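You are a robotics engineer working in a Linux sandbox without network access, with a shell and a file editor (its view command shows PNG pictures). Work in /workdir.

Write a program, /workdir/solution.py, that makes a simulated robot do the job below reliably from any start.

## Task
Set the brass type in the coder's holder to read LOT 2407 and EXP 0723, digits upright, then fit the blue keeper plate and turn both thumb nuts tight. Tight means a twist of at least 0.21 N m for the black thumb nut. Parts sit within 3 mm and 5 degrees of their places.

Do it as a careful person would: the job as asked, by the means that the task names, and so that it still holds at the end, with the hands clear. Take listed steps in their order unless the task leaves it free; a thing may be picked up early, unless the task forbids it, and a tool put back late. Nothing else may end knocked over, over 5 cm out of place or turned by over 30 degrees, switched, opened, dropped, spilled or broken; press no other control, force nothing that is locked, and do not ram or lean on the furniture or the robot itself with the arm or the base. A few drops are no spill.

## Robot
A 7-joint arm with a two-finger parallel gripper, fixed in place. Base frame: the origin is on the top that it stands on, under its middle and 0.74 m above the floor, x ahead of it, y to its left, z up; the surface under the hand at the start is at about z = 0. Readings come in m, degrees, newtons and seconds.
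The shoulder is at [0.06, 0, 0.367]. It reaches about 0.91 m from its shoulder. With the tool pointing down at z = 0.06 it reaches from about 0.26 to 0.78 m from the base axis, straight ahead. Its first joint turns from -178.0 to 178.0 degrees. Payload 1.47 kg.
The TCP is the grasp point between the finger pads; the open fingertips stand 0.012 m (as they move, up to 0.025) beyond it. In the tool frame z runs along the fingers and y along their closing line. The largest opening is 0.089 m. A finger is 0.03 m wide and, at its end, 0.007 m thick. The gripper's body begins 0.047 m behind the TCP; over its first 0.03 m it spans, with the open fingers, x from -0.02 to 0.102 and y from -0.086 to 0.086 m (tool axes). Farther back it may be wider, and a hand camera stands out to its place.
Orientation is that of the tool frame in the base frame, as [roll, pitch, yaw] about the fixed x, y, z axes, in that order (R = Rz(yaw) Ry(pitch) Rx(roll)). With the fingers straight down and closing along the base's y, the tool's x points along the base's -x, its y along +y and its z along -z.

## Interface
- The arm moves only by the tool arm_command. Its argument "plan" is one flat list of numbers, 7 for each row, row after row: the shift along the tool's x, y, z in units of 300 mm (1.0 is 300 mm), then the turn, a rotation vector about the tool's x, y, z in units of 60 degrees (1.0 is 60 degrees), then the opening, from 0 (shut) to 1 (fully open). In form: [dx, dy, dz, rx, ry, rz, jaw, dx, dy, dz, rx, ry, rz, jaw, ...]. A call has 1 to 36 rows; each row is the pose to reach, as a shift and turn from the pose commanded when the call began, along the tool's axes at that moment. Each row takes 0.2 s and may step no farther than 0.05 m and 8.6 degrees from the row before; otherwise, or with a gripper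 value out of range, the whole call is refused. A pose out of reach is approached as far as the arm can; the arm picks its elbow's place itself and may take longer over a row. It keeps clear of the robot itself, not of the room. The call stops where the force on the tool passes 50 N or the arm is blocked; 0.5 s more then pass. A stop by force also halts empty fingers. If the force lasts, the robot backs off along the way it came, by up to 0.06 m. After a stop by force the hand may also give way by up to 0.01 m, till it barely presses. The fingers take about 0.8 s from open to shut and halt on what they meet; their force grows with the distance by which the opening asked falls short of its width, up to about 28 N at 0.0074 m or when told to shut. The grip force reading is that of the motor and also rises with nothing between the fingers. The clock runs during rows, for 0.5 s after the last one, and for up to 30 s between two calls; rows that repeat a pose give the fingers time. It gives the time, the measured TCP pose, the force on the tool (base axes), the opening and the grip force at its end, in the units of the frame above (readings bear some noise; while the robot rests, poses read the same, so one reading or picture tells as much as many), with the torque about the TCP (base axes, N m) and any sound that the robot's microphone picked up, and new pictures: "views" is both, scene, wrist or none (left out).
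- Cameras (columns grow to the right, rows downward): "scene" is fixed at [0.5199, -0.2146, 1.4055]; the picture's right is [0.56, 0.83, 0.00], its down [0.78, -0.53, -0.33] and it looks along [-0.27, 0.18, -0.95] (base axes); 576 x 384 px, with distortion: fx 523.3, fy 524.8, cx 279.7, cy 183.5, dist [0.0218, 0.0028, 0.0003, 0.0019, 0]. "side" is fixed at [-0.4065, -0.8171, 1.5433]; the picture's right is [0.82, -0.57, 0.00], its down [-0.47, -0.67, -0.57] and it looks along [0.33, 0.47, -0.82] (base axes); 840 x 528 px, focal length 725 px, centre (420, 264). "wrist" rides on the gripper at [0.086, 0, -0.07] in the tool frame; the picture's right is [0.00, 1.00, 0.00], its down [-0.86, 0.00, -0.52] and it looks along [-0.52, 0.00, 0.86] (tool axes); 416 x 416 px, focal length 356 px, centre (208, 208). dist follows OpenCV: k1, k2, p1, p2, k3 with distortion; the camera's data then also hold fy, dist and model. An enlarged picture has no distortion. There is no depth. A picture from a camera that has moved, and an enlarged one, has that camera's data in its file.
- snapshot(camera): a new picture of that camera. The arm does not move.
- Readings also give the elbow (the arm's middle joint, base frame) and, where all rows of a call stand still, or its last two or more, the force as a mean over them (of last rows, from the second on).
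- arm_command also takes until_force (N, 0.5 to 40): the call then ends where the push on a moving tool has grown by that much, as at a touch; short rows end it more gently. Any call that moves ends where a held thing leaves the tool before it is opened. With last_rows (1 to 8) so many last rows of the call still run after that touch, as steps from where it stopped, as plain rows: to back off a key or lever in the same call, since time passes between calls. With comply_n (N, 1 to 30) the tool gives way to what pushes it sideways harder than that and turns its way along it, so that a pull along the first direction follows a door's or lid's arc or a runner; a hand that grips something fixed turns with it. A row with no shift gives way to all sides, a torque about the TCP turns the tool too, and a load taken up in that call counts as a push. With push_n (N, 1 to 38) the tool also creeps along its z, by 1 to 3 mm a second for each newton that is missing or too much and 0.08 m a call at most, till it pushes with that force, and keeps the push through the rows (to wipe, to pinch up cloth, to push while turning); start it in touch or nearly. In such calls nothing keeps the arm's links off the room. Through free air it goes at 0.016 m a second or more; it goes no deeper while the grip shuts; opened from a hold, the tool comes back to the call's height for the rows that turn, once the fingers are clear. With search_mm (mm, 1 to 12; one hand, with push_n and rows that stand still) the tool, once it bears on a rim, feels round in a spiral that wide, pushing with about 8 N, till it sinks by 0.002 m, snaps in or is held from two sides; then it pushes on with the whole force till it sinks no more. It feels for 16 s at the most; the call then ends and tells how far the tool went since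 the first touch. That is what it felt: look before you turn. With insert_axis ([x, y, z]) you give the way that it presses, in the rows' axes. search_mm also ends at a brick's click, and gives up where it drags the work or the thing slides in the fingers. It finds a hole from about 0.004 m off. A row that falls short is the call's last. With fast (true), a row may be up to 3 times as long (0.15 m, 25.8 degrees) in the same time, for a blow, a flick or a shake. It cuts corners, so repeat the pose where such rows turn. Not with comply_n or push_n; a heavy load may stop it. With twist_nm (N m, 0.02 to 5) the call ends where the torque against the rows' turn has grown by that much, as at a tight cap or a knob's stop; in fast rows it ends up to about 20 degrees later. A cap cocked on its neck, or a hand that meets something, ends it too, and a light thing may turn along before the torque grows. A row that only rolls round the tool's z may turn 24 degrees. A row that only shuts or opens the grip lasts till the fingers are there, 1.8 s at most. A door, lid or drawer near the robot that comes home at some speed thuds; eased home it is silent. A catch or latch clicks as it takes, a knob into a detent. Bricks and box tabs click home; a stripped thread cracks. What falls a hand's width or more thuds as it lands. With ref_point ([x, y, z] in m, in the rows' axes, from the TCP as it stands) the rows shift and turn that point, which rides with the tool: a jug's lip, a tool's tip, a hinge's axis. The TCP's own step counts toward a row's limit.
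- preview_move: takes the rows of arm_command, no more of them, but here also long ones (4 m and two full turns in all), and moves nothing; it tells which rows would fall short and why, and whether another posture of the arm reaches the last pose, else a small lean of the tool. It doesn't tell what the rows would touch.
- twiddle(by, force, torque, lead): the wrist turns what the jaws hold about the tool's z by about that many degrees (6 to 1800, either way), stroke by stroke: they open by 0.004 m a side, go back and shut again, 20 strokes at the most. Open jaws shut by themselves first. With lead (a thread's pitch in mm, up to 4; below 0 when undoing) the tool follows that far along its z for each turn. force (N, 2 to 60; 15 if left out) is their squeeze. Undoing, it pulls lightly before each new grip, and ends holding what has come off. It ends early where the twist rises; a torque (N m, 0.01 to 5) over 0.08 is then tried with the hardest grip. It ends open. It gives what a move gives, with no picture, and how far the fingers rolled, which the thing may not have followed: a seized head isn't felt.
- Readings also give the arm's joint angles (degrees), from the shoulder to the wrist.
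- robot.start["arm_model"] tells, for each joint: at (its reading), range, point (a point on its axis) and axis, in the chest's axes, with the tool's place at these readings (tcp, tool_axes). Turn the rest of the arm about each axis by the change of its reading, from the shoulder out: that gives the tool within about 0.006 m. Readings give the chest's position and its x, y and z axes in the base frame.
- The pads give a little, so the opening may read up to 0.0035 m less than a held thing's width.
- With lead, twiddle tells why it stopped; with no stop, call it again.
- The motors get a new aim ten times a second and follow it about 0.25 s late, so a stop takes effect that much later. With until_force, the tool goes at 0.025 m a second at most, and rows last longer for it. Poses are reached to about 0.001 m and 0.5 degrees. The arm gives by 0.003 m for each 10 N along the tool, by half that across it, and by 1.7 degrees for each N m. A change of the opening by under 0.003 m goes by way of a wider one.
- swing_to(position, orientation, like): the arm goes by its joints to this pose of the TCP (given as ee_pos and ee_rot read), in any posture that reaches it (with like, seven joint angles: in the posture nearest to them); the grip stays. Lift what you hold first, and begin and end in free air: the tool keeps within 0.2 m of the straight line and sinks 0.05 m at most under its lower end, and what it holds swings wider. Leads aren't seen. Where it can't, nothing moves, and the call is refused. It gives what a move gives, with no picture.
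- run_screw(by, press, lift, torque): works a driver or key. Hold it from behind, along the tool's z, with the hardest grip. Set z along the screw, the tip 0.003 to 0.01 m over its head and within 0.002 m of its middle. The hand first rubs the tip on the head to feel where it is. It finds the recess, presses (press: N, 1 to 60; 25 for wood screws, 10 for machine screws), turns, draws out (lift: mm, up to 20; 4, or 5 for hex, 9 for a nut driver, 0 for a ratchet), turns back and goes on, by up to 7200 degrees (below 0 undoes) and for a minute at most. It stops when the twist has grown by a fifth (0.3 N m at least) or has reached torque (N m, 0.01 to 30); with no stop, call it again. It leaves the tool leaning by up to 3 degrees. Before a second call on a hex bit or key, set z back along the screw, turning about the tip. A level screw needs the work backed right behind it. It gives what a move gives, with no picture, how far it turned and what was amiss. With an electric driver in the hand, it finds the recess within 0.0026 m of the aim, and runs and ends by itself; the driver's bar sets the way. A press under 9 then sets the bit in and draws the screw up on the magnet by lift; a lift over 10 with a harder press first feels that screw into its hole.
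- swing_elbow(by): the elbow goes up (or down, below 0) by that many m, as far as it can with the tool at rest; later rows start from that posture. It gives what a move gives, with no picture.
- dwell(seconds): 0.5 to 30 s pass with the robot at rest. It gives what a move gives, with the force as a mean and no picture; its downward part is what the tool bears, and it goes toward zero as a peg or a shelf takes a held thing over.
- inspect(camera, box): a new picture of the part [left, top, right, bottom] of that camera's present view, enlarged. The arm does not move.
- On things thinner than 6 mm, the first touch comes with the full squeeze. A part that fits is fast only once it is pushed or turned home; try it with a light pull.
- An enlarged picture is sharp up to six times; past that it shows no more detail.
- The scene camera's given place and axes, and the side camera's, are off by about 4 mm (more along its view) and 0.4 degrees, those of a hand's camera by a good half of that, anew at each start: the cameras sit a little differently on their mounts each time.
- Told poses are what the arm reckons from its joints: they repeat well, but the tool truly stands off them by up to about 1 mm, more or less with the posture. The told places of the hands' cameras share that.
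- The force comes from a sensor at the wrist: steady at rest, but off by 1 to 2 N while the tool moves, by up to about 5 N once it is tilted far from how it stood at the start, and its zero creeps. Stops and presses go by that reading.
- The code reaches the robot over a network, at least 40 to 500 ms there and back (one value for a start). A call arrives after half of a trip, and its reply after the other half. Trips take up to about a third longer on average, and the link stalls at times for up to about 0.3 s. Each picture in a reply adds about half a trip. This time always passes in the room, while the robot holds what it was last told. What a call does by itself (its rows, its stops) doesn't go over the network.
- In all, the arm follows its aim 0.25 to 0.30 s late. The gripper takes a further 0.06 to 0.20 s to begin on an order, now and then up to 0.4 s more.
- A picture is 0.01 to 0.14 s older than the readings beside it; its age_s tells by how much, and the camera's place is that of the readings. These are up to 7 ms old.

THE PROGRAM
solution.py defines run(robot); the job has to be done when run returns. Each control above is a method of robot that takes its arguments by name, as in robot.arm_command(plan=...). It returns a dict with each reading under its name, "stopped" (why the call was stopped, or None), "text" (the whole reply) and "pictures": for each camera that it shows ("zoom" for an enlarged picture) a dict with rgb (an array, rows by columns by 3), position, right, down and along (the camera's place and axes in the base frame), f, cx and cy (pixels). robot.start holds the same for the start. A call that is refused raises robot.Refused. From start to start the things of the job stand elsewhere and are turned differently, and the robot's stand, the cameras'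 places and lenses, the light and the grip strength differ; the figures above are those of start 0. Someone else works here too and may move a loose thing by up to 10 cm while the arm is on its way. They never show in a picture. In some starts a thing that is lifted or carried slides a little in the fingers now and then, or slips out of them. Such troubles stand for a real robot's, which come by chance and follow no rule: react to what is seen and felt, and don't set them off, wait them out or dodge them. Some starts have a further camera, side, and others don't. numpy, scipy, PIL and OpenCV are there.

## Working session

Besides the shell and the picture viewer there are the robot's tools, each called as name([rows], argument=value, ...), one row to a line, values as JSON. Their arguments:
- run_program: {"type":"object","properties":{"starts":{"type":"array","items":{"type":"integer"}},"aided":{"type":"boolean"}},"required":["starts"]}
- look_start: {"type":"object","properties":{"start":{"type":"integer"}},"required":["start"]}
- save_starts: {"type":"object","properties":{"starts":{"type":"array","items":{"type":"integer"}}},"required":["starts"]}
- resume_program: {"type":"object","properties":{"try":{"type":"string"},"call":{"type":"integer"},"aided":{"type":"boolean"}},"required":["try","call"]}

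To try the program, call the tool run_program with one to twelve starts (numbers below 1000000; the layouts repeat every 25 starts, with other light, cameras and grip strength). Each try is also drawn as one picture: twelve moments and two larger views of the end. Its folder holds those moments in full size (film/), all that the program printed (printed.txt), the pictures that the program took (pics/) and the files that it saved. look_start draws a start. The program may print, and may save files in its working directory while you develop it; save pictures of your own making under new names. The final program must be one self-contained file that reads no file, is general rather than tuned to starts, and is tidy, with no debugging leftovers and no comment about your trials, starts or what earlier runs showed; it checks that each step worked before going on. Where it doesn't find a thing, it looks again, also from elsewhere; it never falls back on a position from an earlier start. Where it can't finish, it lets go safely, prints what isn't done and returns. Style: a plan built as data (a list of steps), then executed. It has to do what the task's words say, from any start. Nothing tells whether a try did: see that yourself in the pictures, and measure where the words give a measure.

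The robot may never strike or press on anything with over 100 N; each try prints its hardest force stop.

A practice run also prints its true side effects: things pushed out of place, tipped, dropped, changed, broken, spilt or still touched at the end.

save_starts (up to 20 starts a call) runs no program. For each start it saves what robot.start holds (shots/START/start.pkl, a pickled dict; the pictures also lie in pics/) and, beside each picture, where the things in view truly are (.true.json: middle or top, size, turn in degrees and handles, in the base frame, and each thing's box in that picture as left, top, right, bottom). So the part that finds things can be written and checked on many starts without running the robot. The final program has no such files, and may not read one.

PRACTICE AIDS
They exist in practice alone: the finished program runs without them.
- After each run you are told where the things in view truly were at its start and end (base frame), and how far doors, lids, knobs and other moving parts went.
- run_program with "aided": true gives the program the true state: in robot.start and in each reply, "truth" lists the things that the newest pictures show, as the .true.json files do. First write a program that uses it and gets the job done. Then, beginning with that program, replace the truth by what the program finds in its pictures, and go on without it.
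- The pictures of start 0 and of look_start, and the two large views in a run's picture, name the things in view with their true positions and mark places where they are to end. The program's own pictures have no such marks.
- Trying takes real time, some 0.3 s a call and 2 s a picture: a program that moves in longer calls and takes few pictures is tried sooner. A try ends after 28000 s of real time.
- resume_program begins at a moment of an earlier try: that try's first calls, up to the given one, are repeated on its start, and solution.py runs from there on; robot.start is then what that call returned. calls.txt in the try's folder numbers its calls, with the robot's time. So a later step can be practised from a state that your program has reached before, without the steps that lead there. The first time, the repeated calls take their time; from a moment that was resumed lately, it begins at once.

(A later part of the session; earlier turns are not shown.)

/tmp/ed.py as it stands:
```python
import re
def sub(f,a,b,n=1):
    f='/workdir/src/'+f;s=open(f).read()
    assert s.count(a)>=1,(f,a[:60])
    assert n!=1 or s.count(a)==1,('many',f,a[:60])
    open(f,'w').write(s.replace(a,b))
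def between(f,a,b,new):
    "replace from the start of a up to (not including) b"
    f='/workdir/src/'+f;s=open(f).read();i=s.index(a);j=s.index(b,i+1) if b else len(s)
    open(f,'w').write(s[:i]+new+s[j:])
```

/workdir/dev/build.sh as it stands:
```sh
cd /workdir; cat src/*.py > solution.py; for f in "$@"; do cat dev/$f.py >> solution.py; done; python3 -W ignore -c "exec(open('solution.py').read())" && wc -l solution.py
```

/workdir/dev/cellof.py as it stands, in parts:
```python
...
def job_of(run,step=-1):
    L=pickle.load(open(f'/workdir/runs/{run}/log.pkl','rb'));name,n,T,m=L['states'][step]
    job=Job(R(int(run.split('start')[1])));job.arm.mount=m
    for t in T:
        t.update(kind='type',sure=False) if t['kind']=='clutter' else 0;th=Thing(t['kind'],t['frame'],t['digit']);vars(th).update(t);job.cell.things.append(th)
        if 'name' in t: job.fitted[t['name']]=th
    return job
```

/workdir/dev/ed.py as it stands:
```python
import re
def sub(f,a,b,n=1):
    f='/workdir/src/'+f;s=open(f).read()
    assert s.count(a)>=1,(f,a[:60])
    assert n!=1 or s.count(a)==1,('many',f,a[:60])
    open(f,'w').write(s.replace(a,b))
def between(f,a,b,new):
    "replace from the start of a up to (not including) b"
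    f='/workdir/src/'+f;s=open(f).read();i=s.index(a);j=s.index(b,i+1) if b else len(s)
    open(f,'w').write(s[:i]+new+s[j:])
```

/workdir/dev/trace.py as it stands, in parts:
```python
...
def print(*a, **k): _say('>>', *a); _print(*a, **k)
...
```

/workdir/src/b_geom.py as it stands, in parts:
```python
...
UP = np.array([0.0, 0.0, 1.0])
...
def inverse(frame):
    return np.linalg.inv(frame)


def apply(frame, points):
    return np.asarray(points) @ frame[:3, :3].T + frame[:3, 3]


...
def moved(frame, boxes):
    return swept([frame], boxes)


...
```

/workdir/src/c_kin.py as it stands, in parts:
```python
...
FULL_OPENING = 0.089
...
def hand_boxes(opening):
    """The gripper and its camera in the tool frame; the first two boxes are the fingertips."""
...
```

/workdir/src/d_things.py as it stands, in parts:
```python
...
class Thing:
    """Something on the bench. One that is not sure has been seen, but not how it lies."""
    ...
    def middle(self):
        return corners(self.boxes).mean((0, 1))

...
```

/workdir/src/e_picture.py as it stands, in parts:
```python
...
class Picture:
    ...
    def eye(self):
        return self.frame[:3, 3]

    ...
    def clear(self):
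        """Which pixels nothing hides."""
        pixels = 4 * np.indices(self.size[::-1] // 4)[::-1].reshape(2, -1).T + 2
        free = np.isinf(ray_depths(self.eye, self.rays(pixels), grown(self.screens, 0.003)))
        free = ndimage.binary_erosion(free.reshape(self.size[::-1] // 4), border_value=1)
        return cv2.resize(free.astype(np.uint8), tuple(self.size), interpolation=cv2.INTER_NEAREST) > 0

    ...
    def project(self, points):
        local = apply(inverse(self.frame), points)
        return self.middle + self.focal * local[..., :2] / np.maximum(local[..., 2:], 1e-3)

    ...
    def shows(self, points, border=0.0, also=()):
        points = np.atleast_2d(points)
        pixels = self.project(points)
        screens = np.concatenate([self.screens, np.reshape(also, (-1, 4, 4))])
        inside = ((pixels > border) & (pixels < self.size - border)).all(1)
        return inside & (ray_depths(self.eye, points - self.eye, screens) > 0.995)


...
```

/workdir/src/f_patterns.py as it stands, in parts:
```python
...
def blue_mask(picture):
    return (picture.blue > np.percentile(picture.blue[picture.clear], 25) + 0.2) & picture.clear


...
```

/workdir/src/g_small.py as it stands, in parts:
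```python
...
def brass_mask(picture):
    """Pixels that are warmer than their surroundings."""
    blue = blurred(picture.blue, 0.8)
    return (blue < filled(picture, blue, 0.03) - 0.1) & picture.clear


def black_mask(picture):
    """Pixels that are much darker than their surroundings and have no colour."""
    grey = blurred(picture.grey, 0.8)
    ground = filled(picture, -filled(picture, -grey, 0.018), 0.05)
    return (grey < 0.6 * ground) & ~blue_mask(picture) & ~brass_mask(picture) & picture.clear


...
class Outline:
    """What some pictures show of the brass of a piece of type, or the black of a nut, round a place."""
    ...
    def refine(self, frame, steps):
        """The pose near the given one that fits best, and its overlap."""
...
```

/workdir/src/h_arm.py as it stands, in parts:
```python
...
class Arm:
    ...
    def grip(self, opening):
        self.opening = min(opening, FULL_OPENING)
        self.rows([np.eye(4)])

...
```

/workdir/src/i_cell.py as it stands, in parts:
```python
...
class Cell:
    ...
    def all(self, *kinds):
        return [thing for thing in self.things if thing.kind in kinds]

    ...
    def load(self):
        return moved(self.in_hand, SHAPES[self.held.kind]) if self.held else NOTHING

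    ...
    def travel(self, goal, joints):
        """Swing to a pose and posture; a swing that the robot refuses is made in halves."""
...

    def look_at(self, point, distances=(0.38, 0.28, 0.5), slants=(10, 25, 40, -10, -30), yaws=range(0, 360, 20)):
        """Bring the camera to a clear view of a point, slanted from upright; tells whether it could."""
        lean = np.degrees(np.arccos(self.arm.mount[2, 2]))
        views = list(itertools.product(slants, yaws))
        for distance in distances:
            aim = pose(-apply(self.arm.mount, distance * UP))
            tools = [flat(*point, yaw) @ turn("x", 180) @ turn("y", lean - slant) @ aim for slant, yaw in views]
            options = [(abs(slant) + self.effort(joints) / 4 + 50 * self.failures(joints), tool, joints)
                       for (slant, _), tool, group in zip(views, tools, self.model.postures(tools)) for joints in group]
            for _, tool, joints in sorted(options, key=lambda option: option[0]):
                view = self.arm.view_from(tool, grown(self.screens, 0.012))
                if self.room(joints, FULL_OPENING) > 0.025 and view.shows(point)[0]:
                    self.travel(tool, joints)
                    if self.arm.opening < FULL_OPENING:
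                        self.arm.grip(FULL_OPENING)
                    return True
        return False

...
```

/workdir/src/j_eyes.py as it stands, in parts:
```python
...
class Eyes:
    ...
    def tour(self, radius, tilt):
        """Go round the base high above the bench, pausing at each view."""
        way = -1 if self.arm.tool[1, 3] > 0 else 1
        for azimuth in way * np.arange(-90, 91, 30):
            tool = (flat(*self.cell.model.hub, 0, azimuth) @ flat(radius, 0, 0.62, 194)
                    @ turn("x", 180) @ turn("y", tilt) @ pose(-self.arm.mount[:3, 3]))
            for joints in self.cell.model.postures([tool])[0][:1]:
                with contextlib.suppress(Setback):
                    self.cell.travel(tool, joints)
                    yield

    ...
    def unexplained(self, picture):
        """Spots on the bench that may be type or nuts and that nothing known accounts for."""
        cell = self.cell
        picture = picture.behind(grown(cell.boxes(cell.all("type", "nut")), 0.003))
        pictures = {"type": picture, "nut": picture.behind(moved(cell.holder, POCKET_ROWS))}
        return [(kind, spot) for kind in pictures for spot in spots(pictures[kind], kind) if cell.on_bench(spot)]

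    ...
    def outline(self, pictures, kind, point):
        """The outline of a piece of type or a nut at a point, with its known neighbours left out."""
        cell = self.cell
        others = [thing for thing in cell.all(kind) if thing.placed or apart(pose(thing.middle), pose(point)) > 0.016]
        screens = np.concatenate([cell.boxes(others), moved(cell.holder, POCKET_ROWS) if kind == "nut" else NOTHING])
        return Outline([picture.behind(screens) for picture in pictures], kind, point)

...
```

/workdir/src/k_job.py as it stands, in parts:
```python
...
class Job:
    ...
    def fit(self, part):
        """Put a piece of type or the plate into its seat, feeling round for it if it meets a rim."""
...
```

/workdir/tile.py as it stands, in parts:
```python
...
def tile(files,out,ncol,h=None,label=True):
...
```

```bash
cd /workdir; cat dev/cellof.py; cat dev/s.py; cat dev/vis.py | head -50; grep -n "nut" runs/024_start8/trace.txt | tail -20 | cut -c1-220; python3 -W ignore dev/s.py 024_start8 184 274
```

```text
exec(open('/workdir/dev/vis.py').read())
class R:
    def __init__(s,n): s.start=pickle.load(open(f'/workdir/shots/{n%25}/start.pkl','rb'))
def job_of(run,step=-1):
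    L=pickle.load(open(f'/workdir/runs/{run}/log.pkl','rb'));name,n,T,m=L['states'][step]
    job=Job(R(int(run.split('start')[1])));job.arm.mount=m
    for t in T:
        t.update(kind='type',sure=False) if t['kind']=='clutter' else 0;th=Thing(t['kind'],t['frame'],t['digit']);vars(th).update(t);job.cell.things.append(th)
        if 'name' in t: job.fitted[t['name']]=th
    return job
exec(open('/workdir/dev/vis.py').read())
P,S=load(sys.argv[1]);I=[]
for a in sys.argv[2:]:
    I+=[i for i,p in enumerate(P) if p.n==int(a[1:])] if a[0]=='n' else (list(range(*map(int,a.split(':')))) if ':' in a else [int(a)])
show([P[i] for i in I],ncol=min(4,len(I)),h=330 if len(I)>3 else None)
import glob,pickle,json,sys,time
sys.path.insert(0,'/workdir');from tile import tile
exec(''.join(open(f).read() for f in sorted(glob.glob('/workdir/src/*.py'))))
np.set_printoptions(precision=4,suppress=True,linewidth=200)
M0=pose((0.0853,0,-0.07))@turn('xyz',(-31.13,0,90))
def loadlog(run,w=0.089):
    L=pickle.load(open(f'/workdir/runs/{run}/log.pkl','rb'));out=[]
    for p in L:
        if p['tag']=='arm':continue
        P=Picture(p,p['T'],M0,np.concatenate([moved(p['T'],hand_boxes(w)[:9]),STAND]));P.tag=p['tag'];P.truth=p['truth'];out.append(P)
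    return out
def truths(n):
    S={}
    for f in glob.glob(f'/workdir/shots/{n}/pics/*.true.json'):
        for t in json.load(open(f))['things']: S[(t['name'],tuple(t['centre']))]=t
    for f in glob.glob(f'/workdir/runs/007_start{n}/log.pkl'):
        for p in pickle.load(open(f,'rb')):
            for t in p['truth'] or []: S[(t['name'],tuple(t['centre']))]=t
    return list(S.values())
def ortho(P,frame,xs,ys):
    X=np.stack(np.broadcast_arrays(xs[None],ys[:,None],0.),-1);u=P.project(apply(frame,X))
    return np.dstack([sample(P.rgb[...,c].copy(),u) for c in range(3)]),u
def load(run):
    L=pickle.load(open(f'/workdir/runs/{run}/log.pkl','rb'));out=[]
    for p in L['pics']:
        P=Picture(p,p['tool'],p['mount'],p['screens']);P.n=p['n'];P.width=p['width'];out.append(P)
    return out,L['states']
def show(Ps,out='/workdir/pics/s.png',ncol=4,h=None,marks=None):
    ims=[]
    for k,P in enumerate(Ps):
        im=P.rgb.astype(np.uint8).copy()
        for u in (P.project(marks[k]) if marks and marks[k] is not None else ()): cv2.circle(im,tuple(np.round(u-.5).astype(int)),1,(0,255,0),-1)
        cv2.putText(im,f'#{P.n}',(4,16),0,.55,(255,0,0),2);ims.append(im)
    tile(ims,out,ncol,h)
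109:540s #378 confirm nut None None [0.  0.2 2.1] r[-0.  0.  0.]
110:548s #384 took nut None True (130, 'aside', 'awk', np.int64(0)) w 0.0296 q5 -44
111:559s #391 confirm nut None GONE
113:573s #402 confirm nut None None [ 0.4 -0.6 -0.2] r[-0.  0. -0.]
114:585s #412 took nut None True (180, '', 'awk', np.int64(0)) w 0.03 q5 2
118:594s #419   measure nut None [-0.3  0.  -0.8] r[-0.5  0.4 -0. ] pic 126
121:612s #430   measure nut None [-0.9  0.4 -1. ] r[0.4 0.5 0. ] pic 127
141:831s #533   measure nut None [ 0.2  0.1 -0.8] r[ 0.9 -0.1  0. ] pic 128
142:831s #533 == tighten the right thumb nut
143:884s #578 >> Setback (tighten the right thumb nut): no loose nut  was found
144:927s #621 >> Setback (tighten the right thumb nut): no loose nut  was found
145:960s #650 study nut [137.6  87.1  18. ] [] pic 186
146:983s #669 >> Setback (tighten the right thumb nut): no loose nut  was found
147:1028s #712 >> Setback (tighten the right thumb nut): no loose nut  was found
148:1074s #755 >> Setback (tighten the right thumb nut): no loose nut  was found
149:1102s #779 study nut [135.5  85.5  18. ] [] pic 251
150:1128s #802 >> Setback (tighten the right thumb nut): no loose nut  was found
151:1174s #845 >> Setback (tighten the right thumb nut): no loose nut  was found
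152:1220s #888 >> Setback (tighten the right thumb nut): no loose nut  was found
153:1220s #888 >> Not done: tighten the right thumb nut; take the hand clear
```

View /workdir/pics/s.png

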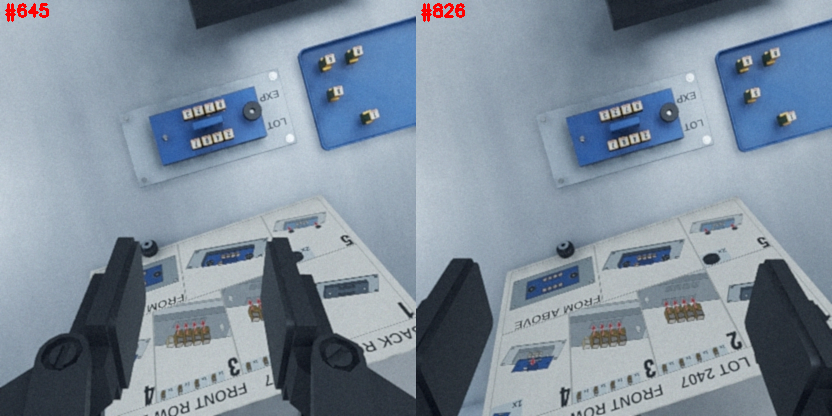

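```bash
cd /workdir; cat > dev/t15.py <<'E'
exec(open('/workdir/dev/cellof.py').read())
job=job_of('024_start8');P,S=load('024_start8');cell=job.cell
print([(t.kind,t.middle) for t in cell.things if t.kind in('nut','leaflet')])
for i in (184,274):
    p=P[i];p.screens=np.concatenate([moved(p.tool,hand_boxes(p.width)[:9]),cell.screens])
    print(i,job.eyes.unexplained(p))
    pt=np.array([.442,-.303,.018])
    o=job.eyes.outline([p],'nut',pt-.008*UP);f,ov=o.fit(0);print(ov,f[2,:3],Thing('nut',f).middle); f,ov=o.refine(f,Outline.STEPS);print(ov,f[2,:3],Thing('nut',f).middle)
    u=p.project(pt).astype(int);cv2.imwrite(f'pics/n{i}.png',cv2.resize(p.rgb[u[1]-20:u[1]+20,u[0]-20:u[0]+20,::-1].astype(np.uint8),None,fx=10,fy=10,interpolation=cv2.INTER_CUBIC))
    print(apply(inverse(cell.all('leaflet')[0].frame),pt))
E
python3 -W ignore dev/t15.py
```

```text
[('leaflet', array([ 0.5447, -0.1991,  0.0844])), ('nut', array([ 0.2744, -0.0778,  0.044 ]))]
184 [('nut', array([0.1372, 0.092 , 0.018 ]))]Traceback (most recent call last):
  File "/workdir/dev/t15.py", line 8, in <module>
    o=job.eyes.outline([p],'nut',pt-.008*UP);f,ov=o.fit(0);print(ov,f[2,:3],Thing('nut',f).middle); f,ov=o.refine(f,Outline.STEPS);print(ov,f[2,:3],Thing('nut',f).middle)
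                                                                    ~^^^^^^
TypeError: 'NoneType' object is not subscriptable
```

View /workdir/pics/n274.png

```text
The path /workdir/pics/n274.png does not exist. Please provide a valid path.
```

```bash
cd /workdir; cat src/e_picture.py | head -95; cat > dev/t15.py <<'E'
exec(open('/workdir/dev/cellof.py').read())
job=job_of('024_start8');P,S=load('024_start8');cell=job.cell
ims=[]
for i in (184,274):
    p=P[i];p.screens=np.concatenate([moved(p.tool,hand_boxes(p.width)[:9]),cell.screens])
    pt=np.array([.442,-.303,.018]);u=p.project(pt).astype(int);sl=np.s_[u[1]-30:u[1]+30,u[0]-30:u[0]+30]
    for im in (p.rgb[sl],255*p.clear[sl],255*black_mask(p)[sl],255*brass_mask(p)[sl],255*blue_mask(p)[sl]):
        im=im.astype(np.uint8);im=im if im.ndim==3 else np.dstack([im]*3);ims.append(cv2.resize(im,None,fx=4,fy=4,interpolation=cv2.INTER_NEAREST))
    print(u,apply(inverse(cell.all('leaflet')[0].frame),pt))
tile(ims,'pics/s.png',5,None)
E
python3 -W ignore dev/t15.py
```

```text
# ------------------------------------------------------------------ pictures

class Picture:
    """A picture of the wrist camera, with the boxes that stood in its way."""

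    def __init__(self, data, tool, mount, screens):
        self.rgb = data["rgb"].astype(np.float32)
        self.focal, self.middle = data["f"], np.array([data["cx"], data["cy"]])
        self.size = np.array(self.rgb.shape[1::-1])
        self.tool, self.mount, self.screens = tool, mount, screens

    @property
    def frame(self):
        return self.tool @ self.mount

    @property
    def eye(self):
        return self.frame[:3, 3]

    @cached_property
    def grey(self):
        return self.rgb.mean(2)

    @cached_property
    def pale(self):
        """High on paper and low on brass, however brightly that shines."""
        return self.rgb[..., 2] - self.rgb[..., 0]

    @cached_property
    def blue(self):
        red, _, blue = cv2.split(self.rgb)
        return (blue - red) / (blue + red + 20)

    @cached_property
    def red(self):
        red, green, blue = cv2.split(cv2.GaussianBlur(self.rgb, (0, 0), 0.8))
        return (red - green - np.maximum(green - blue, 0)) / (red + 15)

    @cached_property
    def clear(self):
        """Which pixels nothing hides."""
        pixels = 4 * np.indices(self.size[::-1] // 4)[::-1].reshape(2, -1).T + 2
        free = np.isinf(ray_depths(self.eye, self.rays(pixels), grown(self.screens, 0.003)))
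        free = ndimage.binary_erosion(free.reshape(self.size[::-1] // 4), border_value=1)
        return cv2.resize(free.astype(np.uint8), tuple(self.size), interpolation=cv2.INTER_NEAREST) > 0

    def behind(self, boxes):
        """The same picture with further boxes in its way."""
        result = copy.copy(self)
        result.screens = np.concatenate([self.screens, boxes])
        vars(result).pop("clear", None)
        return result

    def project(self, points):
        local = apply(inverse(self.frame), points)
        return self.middle + self.focal * local[..., :2] / np.maximum(local[..., 2:], 1e-3)

    def rays(self, pixels):
        slopes = (pixels - self.middle) / self.focal
        return np.concatenate([slopes, np.ones_like(slopes[..., :1])], axis=-1) @ self.frame[:3, :3].T

    def on_plane(self, pixels, point, normal=UP):
        rays = self.rays(np.asarray(pixels, float))
        return self.eye + rays * ((point - self.eye) @ normal / (rays @ normal))[..., None]

    def scale(self, point):
        """Pixels per metre at a point."""
        return self.focal / ((point - self.eye) @ self.frame[:3, 2])

    def shows(self, points, border=0.0, also=()):
        points = np.atleast_2d(points)
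        pixels = self.project(points)
        screens = np.concatenate([self.screens, np.reshape(also, (-1, 4, 4))])
        inside = ((pixels > border) & (pixels < self.size - border)).all(1)
        return inside & (ray_depths(self.eye, points - self.eye, screens) > 0.995)


def sample(image, pixels):
    """Values of an image at rows of pixels; outside it they are not numbers."""
    places = np.clip(pixels - 0.5, -9, 9999).astype(np.float32)
    return np.vstack([cv2.remap(image, places[i:i + 30000], None, cv2.INTER_LINEAR, borderValue=np.nan)
                      for i in range(0, len(places), 30000)])


def blurred(image, sigma):
    return cv2.GaussianBlur(image, (0, 0), sigma)


def likeness(rows, wanted):
    """Correlation of each row with the wanted values, and the share of the row that is known."""
    known = np.isfinite(rows)
    count = known.sum(1) + 1e-9
    rows = np.where(known, rows, 0)
    mean, wanted_mean = rows.sum(1) / count, known @ wanted / count
[148 247] [ 0.0984 -0.0083  0.018 ]
[149 248] [ 0.0984 -0.0083  0.018 ]
```

View /workdir/pics/s.png

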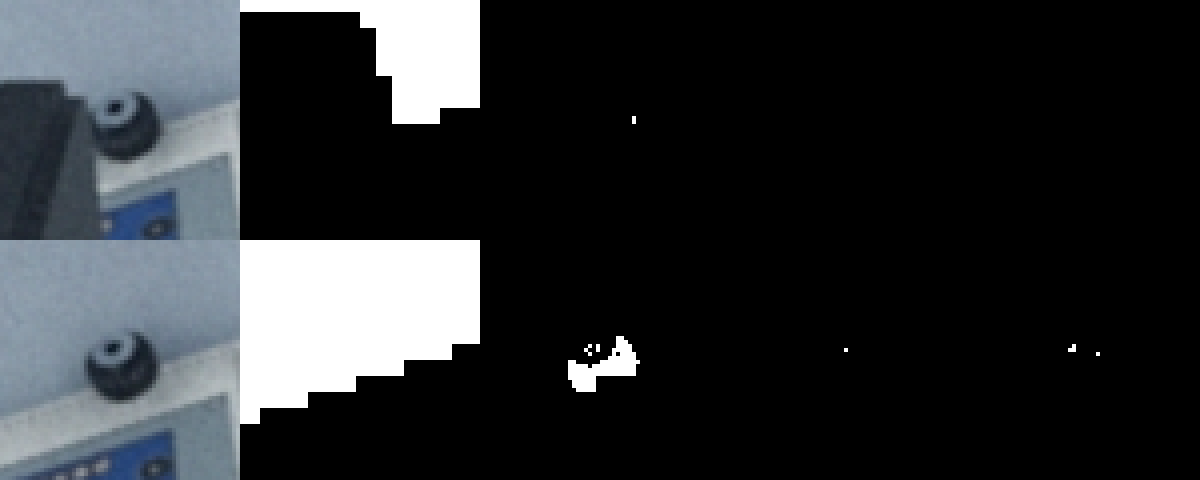

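```bash
cd /workdir; cat > dev/t15.py <<'E'
exec(open('/workdir/dev/cellof.py').read())
job=job_of('024_start8');P,S=load('024_start8');cell=job.cell
pt=np.array([.442,-.303,.018])
for i in range(129,len(P)):
    p=P[i];p.screens=np.concatenate([moved(p.tool,hand_boxes(p.width)[:9]),cell.screens])
    if not p.shows(pt,5)[0] or p.focal>400: continue
    U=job.eyes.unexplained(p)
    o=job.eyes.outline([p],'nut',pt-.008*UP);f,ov=o.fit(0)
    print(i,round(p.width,3),p.eye.round(2),[(k,s.round(3)) for k,s in U],round(ov,2),f is not None and (f[2,:3].round(2),Thing('nut',f).middle.round(3)))
E
python3 -W ignore dev/t15.py | head -40
```

```text
132 0.043 [ 0.32 -0.    0.62] [('nut', array([ 0.443, -0.295,  0.018]))] 0.71 (array([-1.,  0.,  0.]), array([ 0.445, -0.302,  0.014]))
139 0.043 [ 0.42 -0.    0.62] [('nut', array([ 0.443, -0.298,  0.018]))] 0.74 (array([-1.,  0.,  0.]), array([ 0.44 , -0.303,  0.014]))
140 0.043 [ 0.37 -0.18  0.62] [('nut', array([0.136, 0.097, 0.018]))] 0.0 False
145 0.043 [ 0.21 -0.26  0.62] [] 0.64 (array([-1.,  0.,  0.]), array([ 0.444, -0.304,  0.014]))
146 0.043 [ 0.32 -0.15  0.62] [] 0.7 (array([-1.,  0.,  0.]), array([ 0.442, -0.304,  0.014]))
154 0.043 [0.32 0.   0.62] [('nut', array([ 0.443, -0.293,  0.018]))] 0.71 (array([-1.,  0.,  0.]), array([ 0.442, -0.304,  0.014]))
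160 0.043 [ 0.37 -0.18  0.62] [('nut', array([0.135, 0.103, 0.018]))] 0.0 False
162 0.043 [0.42 0.   0.62] [('nut', array([ 0.443, -0.296,  0.018]))] 0.7 (array([-1.,  0.,  0.]), array([ 0.44 , -0.302,  0.014]))
170 0.043 [ 0.32 -0.15  0.62] [] 0.73 (array([-1.,  0.,  0.]), array([ 0.442, -0.305,  0.014]))
171 0.043 [ 0.21 -0.26  0.62] [('nut', array([ 0.447, -0.304,  0.018]))] 0.68 (array([-1.,  0.,  0.]), array([ 0.445, -0.304,  0.014]))
176 0.043 [0.32 0.   0.62] [('nut', array([ 0.443, -0.291,  0.018]))] 0.68 (array([-1.,  0.,  0.]), array([ 0.453, -0.293,  0.014]))
183 0.043 [ 0.42 -0.    0.62] [('nut', array([ 0.443, -0.297,  0.018]))] 0.74 (array([-0.71,  0.  ,  0.71]), array([ 0.451, -0.3  ,  0.012]))
184 0.043 [ 0.37 -0.18  0.62] [('nut', array([0.137, 0.092, 0.018]))] 0.0 False
187 0.088 [ 0.24 -0.31  0.62] [] 0.61 (array([-1.,  0.,  0.]), array([ 0.443, -0.305,  0.014]))
190 0.088 [ 0.21 -0.26  0.62] [('nut', array([ 0.445, -0.304,  0.018]))] 0.67 (array([-1.,  0.,  0.]), array([ 0.442, -0.305,  0.014]))
191 0.088 [ 0.32 -0.15  0.62] [('nut', array([ 0.445, -0.3  ,  0.018]))] 0.71 (array([-1.,  0.,  0.]), array([ 0.443, -0.304,  0.014]))
199 0.088 [ 0.32 -0.    0.62] [('nut', array([ 0.443, -0.297,  0.018]))] 0.75 (array([-1.,  0.,  0.]), array([ 0.443, -0.304,  0.014]))
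200 0.088 [ 0.28 -0.13  0.62] [] 0.63 (array([-1.,  0.,  0.]), array([ 0.442, -0.303,  0.014]))
201 0.088 [ 0.19 -0.22  0.62] [] 0.6 (array([-1.,  0.,  0.]), array([ 0.443, -0.304,  0.014]))
204 0.088 [ 0.24 -0.31  0.62] [] 0.61 (array([-1.,  0.,  0.]), array([ 0.444, -0.303,  0.014]))
205 0.088 [ 0.37 -0.18  0.62] [('nut', array([0.135, 0.1  , 0.018])), ('nut', array([ 0.444, -0.303,  0.018]))] 0.74 (array([-1.,  0.,  0.]), array([ 0.441, -0.305,  0.014]))
207 0.088 [0.42 0.   0.62] [('nut', array([ 0.443, -0.299,  0.018]))] 0.71 (array([-0.71,  0.  ,  0.71]), array([ 0.45 , -0.301,  0.012]))
215 0.088 [ 0.32 -0.15  0.62] [] 0.73 (array([-1.,  0.,  0.]), array([ 0.443, -0.303,  0.014]))
216 0.088 [ 0.21 -0.26  0.62] [] 0.51 (array([-1.,  0.,  0.]), array([ 0.444, -0.301,  0.014]))
219 0.088 [ 0.19 -0.23  0.62] [] 0.59 (array([-1.,  0.,  0.]), array([ 0.443, -0.304,  0.014]))
220 0.088 [ 0.28 -0.13  0.62] [] 0.69 (array([-1.,  0.,  0.]), array([ 0.442, -0.305,  0.014]))
221 0.088 [ 0.32 -0.    0.62] [('nut', array([ 0.443, -0.292,  0.018]))] 0.67 (array([-1.,  0.,  0.]), array([ 0.451, -0.297,  0.014]))
228 0.088 [ 0.42 -0.    0.62] [('nut', array([ 0.443, -0.298,  0.018]))] 0.79 (array([-0.71,  0.  ,  0.71]), array([ 0.446, -0.304,  0.012]))
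229 0.088 [ 0.37 -0.18  0.62] [('nut', array([0.136, 0.094, 0.018])), ('nut', array([ 0.444, -0.301,  0.018]))] 0.72 (array([-1.,  0.,  0.]), array([ 0.442, -0.303,  0.014]))
231 0.088 [ 0.24 -0.31  0.62] [('nut', array([ 0.446, -0.305,  0.018]))] 0.65 (array([-1.,  0.,  0.]), array([ 0.443, -0.305,  0.014]))
234 0.088 [ 0.21 -0.26  0.62] [('nut', array([ 0.446, -0.303,  0.018]))] 0.66 (array([-1.,  0.,  0.]), array([ 0.445, -0.305,  0.014]))
235 0.088 [ 0.32 -0.15  0.62] [] 0.73 (array([-1.,  0.,  0.]), array([ 0.443, -0.304,  0.014]))
243 0.088 [0.32 0.   0.62] [] 0.62 (array([-1.,  0.,  0.]), array([ 0.445, -0.305,  0.014]))
244 0.088 [ 0.28 -0.13  0.62] [] 0.68 (array([-1.,  0.,  0.]), array([ 0.443, -0.303,  0.014]))
245 0.088 [ 0.19 -0.22  0.62] [('nut', array([ 0.447, -0.303,  0.018]))] 0.64 (array([-1.,  0.,  0.]), array([ 0.444, -0.304,  0.014]))
248 0.088 [ 0.24 -0.31  0.62] [('nut', array([ 0.446, -0.305,  0.018]))] 0.68 (array([-1.,  0.,  0.]), array([ 0.444, -0.305,  0.014]))
249 0.088 [ 0.37 -0.18  0.62] [('nut', array([0.137, 0.095, 0.018]))] 0.67 (array([-1.,  0.,  0.]), array([ 0.441, -0.304,  0.014]))
252 0.088 [ 0.42 -0.    0.62] [('nut', array([ 0.443, -0.3  ,  0.018]))] 0.71 (array([-1.,  0.,  0.]), array([ 0.442, -0.304,  0.014]))
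260 0.088 [ 0.32 -0.15  0.62] [] 0.69 (array([-1.,  0.,  0.]), array([ 0.443, -0.304,  0.014]))
261 0.088 [ 0.21 -0.26  0.62] [('nut', array([ 0.447, -0.304,  0.018]))] 0.65 (array([-1.,  0.,  0.]), array([ 0.445, -0.304,  0.014]))
```

```bash
cd /workdir; python3 - <<'E'
exec(open('dev/ed.py').read())
sub('i_cell.py','''                    self.travel(tool, joints)
                    if self.arm.opening < FULL_OPENING:
                        self.arm.grip(FULL_OPENING)
                    return True
''','''                    self.take_view(tool, joints)
                    return True
''')
sub('i_cell.py','''    def look_at(self''','''    def take_view(self, tool, joints):
        """Go to a pose for looking, and get the fingers out of the picture."""
        self.travel(tool, joints)
        if self.arm.opening < FULL_OPENING:
            self.arm.grip(FULL_OPENING)

    def look_at(self''')
sub('j_eyes.py',"self.cell.travel(tool, joints)","self.cell.take_view(tool, joints)")
E
cat dev/mkstate.py; python3 -W ignore dev/mkstate.py 024_start8 -1; sh dev/build.sh trace state
```

```text
"mkstate RUN STEPINDEX [CALL]: writes dev/state.py; prints the call to resume at"
import pickle,sys,base64
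L=pickle.load(open(f'/workdir/runs/{sys.argv[1]}/log.pkl','rb'));k=int(sys.argv[2])
S=[s for s in L['states']];name,n,T,m=S[k];print(name,'call',n)
T=[{a:(b.tolist() if hasattr(b,'tolist') else b) for a,b in t.items()} for t in T]
open('/workdir/dev/state.py','w').write(f'''
_T={T!r}
def _job(robot):
    r=robot.snapshot(camera="wrist");robot.start["pictures"]=r["pictures"]
    job=_Job(robot);job.arm.mount=np.array({m.tolist()!r});_J["n"]={int(sys.argv[3]) if len(sys.argv)>3 else n}+1
    for t in _T:
        th=Thing(t["kind"],np.array(t["frame"]),t["digit"]);vars(th).update({{k:v for k,v in t.items() if k!="frame"}});job.cell.things.append(th)
        if 'name' in t: job.fitted[t['name']]=th
    return job
_Job=Job;Job=_job
PLAN=PLAN[[s.name for s in PLAN].index({name!r}):]
''')
tighten the right thumb nut call 533
2022 solution.py
```

resume_program(try="024_start8", call=533)

```text
start 8: the program ran to its end; ended at 1169 s after 164 calls; force stops 0; side effects: none; picture: runs/027_start8/film.png
truly, at the start (base frame, m): brass number zero middle [0.214, 0.279, 0.018], turned 104.0 degrees; brass number zero middle [0.196, -0.061, 0.018], turned 110.0 degrees; brass number two middle [0.38, -0.172, 0.018], turned -128.0 degrees; brass number two middle [0.405, 0.192, 0.018], turned 119.0 degrees; brass number three middle [0.306, 0.001, 0.018], turned 101.0 degrees; brass number four middle [0.215, 0.185, 0.022], turned -56.0 degrees; brass number seven middle [0.486, 0.179, 0.018], turned -131.0 degrees; brass number seven middle [0.404, -0.075, 0.018], turned -20.0 degrees; blue keeper plate middle [0.298, -0.497, 0.02], turned 112.0 degrees; black thumb nut middle [0.368, -0.283, 0.01], turned 146.0 degrees; black thumb nut middle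 [0.167, -0.471, 0.01], turned 23.0 degrees
truly, at the end (base frame, m): brass number zero middle [0.251, -0.123, 0.032], turned -90.0 degrees; brass number zero middle [0.299, -0.159, 0.032], turned -91.0 degrees; brass number two middle [0.299, -0.123, 0.032], turned -90.0 degrees; brass number two middle [0.251, -0.159, 0.032], turned -90.0 degrees; brass number three middle [0.251, -0.177, 0.032], turned -90.0 degrees; brass number four middle [0.299, -0.141, 0.032], turned -90.0 degrees; brass number seven middle [0.251, -0.141, 0.032], turned -90.0 degrees; brass number seven middle [0.299, -0.177, 0.032], turned -90.0 degrees; blue keeper plate middle [0.276, -0.15, 0.05], turned -90.0 degrees; black thumb nut middle [0.443, -0.308, 0.018], turned 1.0 degrees; black thumb nut middle [0.275, -0.222, 0.047], turned -122.0 degrees; leaflet middle [0.541, -0.2, 0.133], turned -87.0 degrees; brass number five middle [0.28, 0.066, 0.022], turned -95.0 degrees; brass number six middle [0.228, 0.066, 0.022], turned -90.0 degrees; brass number eight middle [0.228, 0.112, 0.022], turned -92.0 degrees; brass number one middle [0.332, 0.112, 0.022], turned -86.0 degrees
Done: the holder reads LOT 2407 and EXP 0723, the plate is on and both nuts are tight.
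end; real 340 cpu 19 pics 16
```

```bash
cd /workdir; cut -c1-230 runs/027_start8/trace.txt | head -60; sed -n 105,142p runs/024_start8/trace.txt | cut -c1-200
```

```text
838s #534 == tighten the right thumb nut
846s #539 swing off by 10 [-107.    7.   19.  106.    1.   86.    9.] [-97.   7.   9. 106.   2.  86.   8.]
864s #545 swing off by 9 [-85.   9.   0. 157. -13.  -7.   9.] [-86.   9.  -1. 156. -22.  -7.  16.]
864s #546 study nut [ 124.6 -425.    18. ] [('n', None, array([ 124.4, -424.5,   14.4]), [-1.0, 0.0, 0.0])] pic 4
876s #548 swing off by 9 [-75.   5.   3. 116. -45.  52.  16.] [-66.   5.  -7. 117. -44.  52.  15.]
878s #551 confirm nut None None [ 0.  -1.1  0.9] r[-4.  0.  0.]
887s #557 took nut None True (130, 'aside', 'awk', np.int64(0)) w 0.0296 q5 -72
903s #570 review [ 133.8 -418.5   18. ] [('n', None, 0)]
915s #575 confirm nut None None [-0.4  0.5 -0.2] r[ 0. -0.  0.]
922s #580 took nut None True (180, '', 'awk', np.int64(0)) w 0.03 q5 0
925s #582   measure nut None [-0.4  0.1 -0.2] r[ 0.2  0.5 -0. ] pic 13
930s #584   pressed [-0.5  0.2  7.8] r[0.3 0.3 0.1] F [-1.1, 0.3, -0.3] [-0.01, -0.14, 0.0] q5 2
934s #585   stroke True [0.05, -0.06, 0.03] [1.5, 1.8, -1.0] [ 275.  -221.9   75.8] [-16.  11. -24. 160.  24.  10.  67.]
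939s #588   measure nut None [-0.6 -0.1 -0.6] r[-0.   0.5 -0. ] pic 14
951s #593   stroke True [-0.02, -0.07, 0.04] [3.1, -1.4, -1.0] [ 274.9 -221.8   74.8] [-20.  11. -21. 160.  23.  11.   8.]
962s #597   stroke True [0.01, -0.11, 0.0] [-0.3, 0.5, -0.6] [ 274.9 -221.8   74.5] [-20.  11. -21. 160.  22.  11.   8.]
973s #601   stroke True [0.02, -0.14, 0.02] [1.3, 4.0, 0.1] [ 274.8 -221.4   73.9] [-20.  11. -21. 160.  22.  11.   9.]
987s #609   stroke True [0.0, -0.11, 0.03] [0.8, 4.5, 0.7] [ 274.6 -221.4   73.5] [-21.  11. -20. 160.  22.  10.   8.]
1000s #615   stroke True [0.0, -0.21, 0.04] [1.4, 1.4, -0.8] [ 274.9 -221.7   73.2] [-20.  11. -20. 160.  21.  10.  10.]
1012s #620   stroke True [0.01, -0.11, 0.04] [1.9, 1.5, -0.4] [ 274.5 -221.4   73.1] [-22.  11. -19. 160.  22.  10.   9.]
1023s #624   stroke True [-0.02, -0.13, 0.04] [0.8, 4.4, 0.1] [ 274.7 -221.4   72.2] [-22.  11. -19. 160.  22.  10.   8.]
1037s #631   stroke True [-0.07, -0.18, 0.03] [1.1, 4.2, -0.5] [ 274.7 -221.4   72.3] [-21.  11. -19. 160.  22.  10.   9.]
1048s #636   stroke True [-0.06, -0.15, 0.02] [0.8, 4.2, -0.4] [ 274.6 -221.2   71.2] [-23.  12. -18. 160.  22.  10.   8.]
1061s #641   stroke True [0.01, -0.17, 0.01] [0.8, 3.9, -0.3] [ 274.7 -221.7   71.3] [-22.  12. -18. 160.  21.  10.   9.]
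1074s #647   stroke True [-0.07, -0.14, 0.03] [0.8, 3.8, -0.6] [ 274.5 -221.5   70.6] [-24.  12. -17. 160.  22.   9.   8.]
1087s #653   stroke True [-0.06, -0.15, 0.03] [-0.3, 4.3, 4.8] [ 274.8 -221.4   70.4] [-22.  12. -18. 160.  21.   9.   9.]
1102s #662   stroke True [-0.02, -0.12, 0.02] [-1.2, -0.5, -0.3] [ 274.9 -222.3   70.5] [-25.  12. -16. 160.  22.  10.   8.]
1113s #666   stroke True [0.0, -0.13, 0.02] [2.2, -1.4, -0.9] [ 274.9 -221.9   69.4] [-24.  12. -17. 160.  22.   9.   8.]
1125s #672   stroke True [0.0, -0.09, 0.03] [1.8, 1.2, -0.1] [ 274.9 -221.9   69.6] [-24.  12. -17. 160.  22.   9.   8.]
1137s #677   stroke True [0.01, -0.12, -0.02] [2.0, 1.9, -0.9] [ 274.9 -221.7   68.2] [-23.  12. -17. 160.  23.   9.   8.]
1150s #683   stroke True [-0.04, -0.18, 0.1] [1.7, 1.7, -0.7] [ 274.6 -221.3   68.9] [-25.  12. -16. 160.  22.   9.   8.]
1158s #687   stroke False [-0.14, -0.2, -0.03] [-0.4, -0.8, -0.7] [ 274.1 -222.8   68.2] [-51.  12.   4. 161.  -6.   8. -84.]
1165s #693   wrench 0.39 zero 0.0 [-0.36, -0.31, 0.39] 27.9
1168s #696   measure nut None [-0.3 -0.1 -0.8] r[0.1 0.1 0. ] pic 15
1168s #696 == take the hand clear
1169s #697 >> Done: the holder reads LOT 2407 and EXP 0723, the plate is on and both nuts are tight.
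1169s #697 >> end; real 340 cpu 19 pics 16
496s #359 DROPPED nut None [ 166.8 -470.4  113.2]
496s #359 >> Setback (tighten the left thumb nut): the nut is not in the fingers
525s #373 study nut [ 171.4 -415.8   18. ] [('n', None, array([ 171.1, -415.8,   14.4]), [-1.0, 0.0, 0.0])] pic 116
525s #373 review [ 157.3 -462.7   18. ] [('n', None, 90)]
540s #378 confirm nut None None [0.  0.2 2.1] r[-0.  0.  0.]
548s #384 took nut None True (130, 'aside', 'awk', np.int64(0)) w 0.0296 q5 -44
559s #391 confirm nut None GONE
566s #398 review [ 170.  -410.5   18. ] [('n', None, 0)]
573s #402 confirm nut None None [ 0.4 -0.6 -0.2] r[-0.  0. -0.]
585s #412 took nut None True (180, '', 'awk', np.int64(0)) w 0.03 q5 2
589s #414 RAISED swing_to was refused: it found no way there; nothing moved swing_to [-82.  21.  42. 146.  67.  -6. -45.] [ 357.  -305.3  104.5] y-69.9 l157.8 [ -93.   25.   88.  153.  133.  -36. -155
589s #415 RAISED swing_to was refused: it found no way there; nothing moved swing_to [-82.  21.  42. 146.  67.  -6. -45.] [ 357.  -305.3  104.5] y-69.9 l157.8 [ -88.   23.   65.  149.  100.  -21. -100
590s #416 swing off by 9 [-85.  22.  54. 147.  84. -13. -72.] [-83.  21.  52. 149.  76. -12. -64.]
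594s #419   measure nut None [-0.3  0.  -0.8] r[-0.5  0.4 -0. ] pic 126
603s #426   pressed [-0.7  0.2  7.3] r[ 0.2 -0.2 -0. ] F [-0.7, -0.2, 0.1] [0.06, -0.12, 0.0] q5 113
607s #427   stroke True [0.08, -0.06, 0.03] [-0.2, -0.5, -0.9] [275.1 -77.5  76.4] [-41.  18.  33. 151. 141. -17. -41.]
612s #430   measure nut None [-0.9  0.4 -1. ] r[0.4 0.5 0. ] pic 127
623s #436   stroke True [-0.04, -0.09, 0.03] [-0.5, -3.2, -0.2] [275.2 -77.7  75.1] [-43.  19.  33. 150. 144. -17. -46.]
634s #441   stroke True [0.03, -0.06, 0.04] [1.6, 1.7, -0.3] [275.4 -77.4  74.1] [-45.  19.  35. 150. 143. -17. -46.]
647s #448   stroke True [0.01, -0.09, 0.02] [1.9, 2.3, 0.7] [275.3 -77.4  73.7] [-44.  19.  34. 150. 142. -17. -44.]
658s #452   stroke True [0.04, -0.01, 0.04] [2.2, 2.1, 0.1] [275.1 -77.4  72.7] [-43.  19.  34. 151. 140. -17. -42.]
669s #456   stroke True [0.04, -0.1, 0.04] [1.8, 1.1, 0.0] [275.2 -77.7  73. ] [-45.  19.  36. 151. 141. -17. -43.]
680s #460   stroke True [0.07, -0.25, 0.01] [1.8, 1.8, 0.4] [275.3 -77.7  72.9] [-44.  19.  35. 150. 141. -17. -43.]
690s #464   stroke True [0.07, -0.06, -0.01] [-0.5, -0.6, 0.0] [275.1 -77.8  71.4] [-44.  20.  35. 151. 139. -17. -40.]
703s #470   stroke True [0.01, -0.13, 0.0] [-1.2, -0.6, -0.1] [275.1 -77.9  71.5] [-44.  20.  35. 151. 139. -17. -40.]
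714s #474   stroke True [0.05, -0.04, 0.04] [2.0, 1.4, -0.7] [275.1 -77.6  71.3] [-43.  19.  34. 151. 140. -16. -41.]
725s #479   stroke True [0.04, -0.03, 0.04] [0.1, 0.9, 4.4] [275.3 -77.3  71.5] [-45.  20.  36. 151. 138. -17. -40.]
737s #484   stroke True [0.07, -0.06, 0.02] [1.6, 1.3, 1.1] [275.2 -77.5  70.5] [-46.  20.  37. 152. 136. -17. -37.]
748s #488   stroke True [-0.01, -0.05, 0.04] [1.6, 1.0, -0.5] [275.3 -77.6  69.7] [-46.  20.  38. 152. 136. -17. -36.]
764s #497   stroke True [-0.12, -0.1, 0.04] [-0.4, 0.5, -0.6] [275.2 -78.1  69.9] [-45.  20.  38. 152. 134. -17. -34.]
775s #502   stroke True [0.09, -0.27, -0.02] [2.7, 2.0, -0.4] [275.4 -77.1  69.4] [-45.  20.  38. 152. 133. -17. -33.]
788s #508   stroke True [0.08, 0.01, 0.0] [2.4, 0.8, 0.6] [275.4 -77.4  69.3] [-46.  20.  40. 153. 132. -17. -32.]
800s #513   stroke True [0.2, 0.07, -0.02] [2.8, 2.1, 2.3] [275.5 -77.   67.9] [-48.  20.  40. 153. 130. -17. -30.]
814s #520   stroke True [-0.01, -0.05, 0.12] [2.1, 1.8, -0.5] [275.2 -77.9  68.2] [-48.  21.  42. 153. 128. -18. -28.]
821s #524   stroke False [-0.14, -0.08, -0.03] [-1.0, 0.2, -0.3] [275.  -78.   68.5] [ -71.   32.   66.  158.  103.  -29. -113.]
828s #530   wrench 0.4 zero 0.0 [0.1, -0.09, 0.4] 28.3
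831s #533   measure nut None [ 0.2  0.1 -0.8] r[ 0.9 -0.1  0. ] pic 128
831s #533 == tighten the right thumb nut
```

View /workdir/runs/027_start8/film.png

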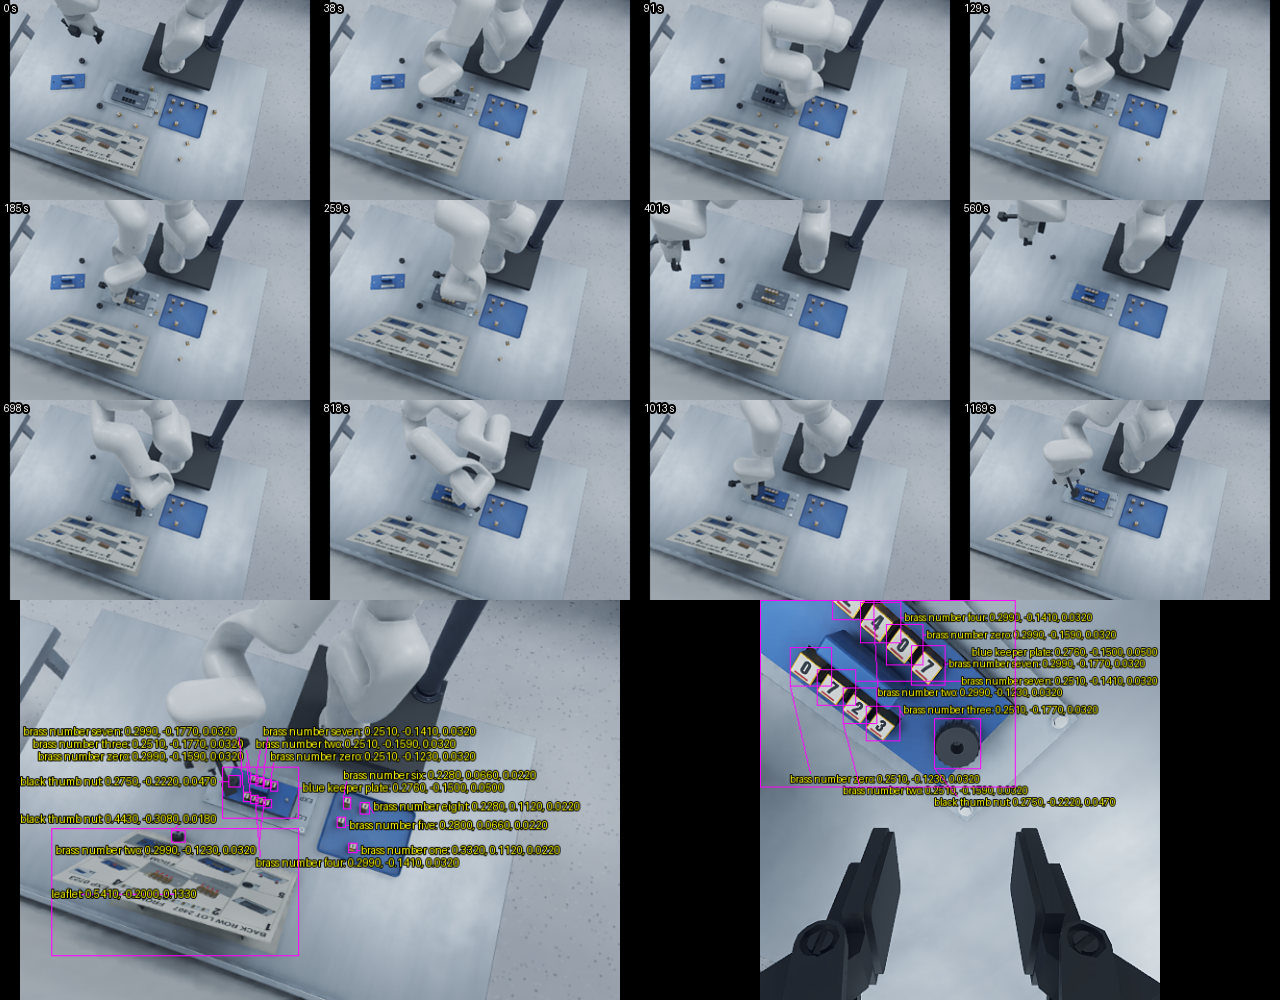

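```bash
cd /workdir; python3 -W ignore dev/mkstate.py 024_start8 -2 533; echo '_T=[t for t in _T if t["kind"]!="nut"]' >> dev/state.py; sh dev/build.sh trace state
```

```text
tighten the left thumb nut call 327
2023 solution.py
```

resume_program(try="024_start8", call=533)

```text
start 8: the program ran to its end; ended at 2161 s after 757 calls; force stops 0; side effects: none; picture: runs/028_start8/film.png
truly, at the start (base frame, m): brass number zero middle [0.214, 0.279, 0.018], turned 104.0 degrees; brass number zero middle [0.196, -0.061, 0.018], turned 110.0 degrees; brass number two middle [0.38, -0.172, 0.018], turned -128.0 degrees; brass number two middle [0.405, 0.192, 0.018], turned 119.0 degrees; brass number three middle [0.306, 0.001, 0.018], turned 101.0 degrees; brass number four middle [0.215, 0.185, 0.022], turned -56.0 degrees; brass number seven middle [0.486, 0.179, 0.018], turned -131.0 degrees; brass number seven middle [0.404, -0.075, 0.018], turned -20.0 degrees; blue keeper plate middle [0.298, -0.497, 0.02], turned 112.0 degrees; black thumb nut middle [0.368, -0.283, 0.01], turned 146.0 degrees; black thumb nut middle [0.167, -0.471, 0.01], turned 23.0 degrees
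truly, at the end (base frame, m): brass number zero middle [0.251, -0.123, 0.032], turned -90.0 degrees; brass number zero middle [0.299, -0.159, 0.032], turned -91.0 degrees; brass number two middle [0.299, -0.123, 0.032], turned -90.0 degrees; brass number two middle [0.251, -0.159, 0.032], turned -90.0 degrees; brass number three middle [0.251, -0.177, 0.032], turned -90.0 degrees; brass number four middle [0.299, -0.141, 0.032], turned -90.0 degrees; brass number seven middle [0.251, -0.141, 0.032], turned -90.0 degrees; brass number seven middle [0.299, -0.177, 0.032], turned -90.0 degrees; blue keeper plate middle [0.276, -0.15, 0.05], turned -90.0 degrees; black thumb nut middle [0.443, -0.308, 0.018], turned 1.0 degrees; black thumb nut middle [0.275, -0.078, 0.047], turned -112.0 degrees; leaflet middle [0.541, -0.2, 0.133], turned -87.0 degrees
Setback (tighten the right thumb nut): no loose nut  was found
Setback (tighten the right thumb nut): no loose nut  was found
Setback (tighten the right thumb nut): no loose nut  was found
Setback (tighten the right thumb nut): no loose nut  was found
Setback (tighten the right thumb nut): no loose nut  was found
Setback (tighten the right thumb nut): no loose nut  was found
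Setback (tighten the right thumb nut): no loose nut  was found
Setback (tighten the right thumb nut): the nut is out of the hand's reach
Not done: tighten the right thumb nut; take the hand clear
end; real 1376 cpu 261 pics 315
```

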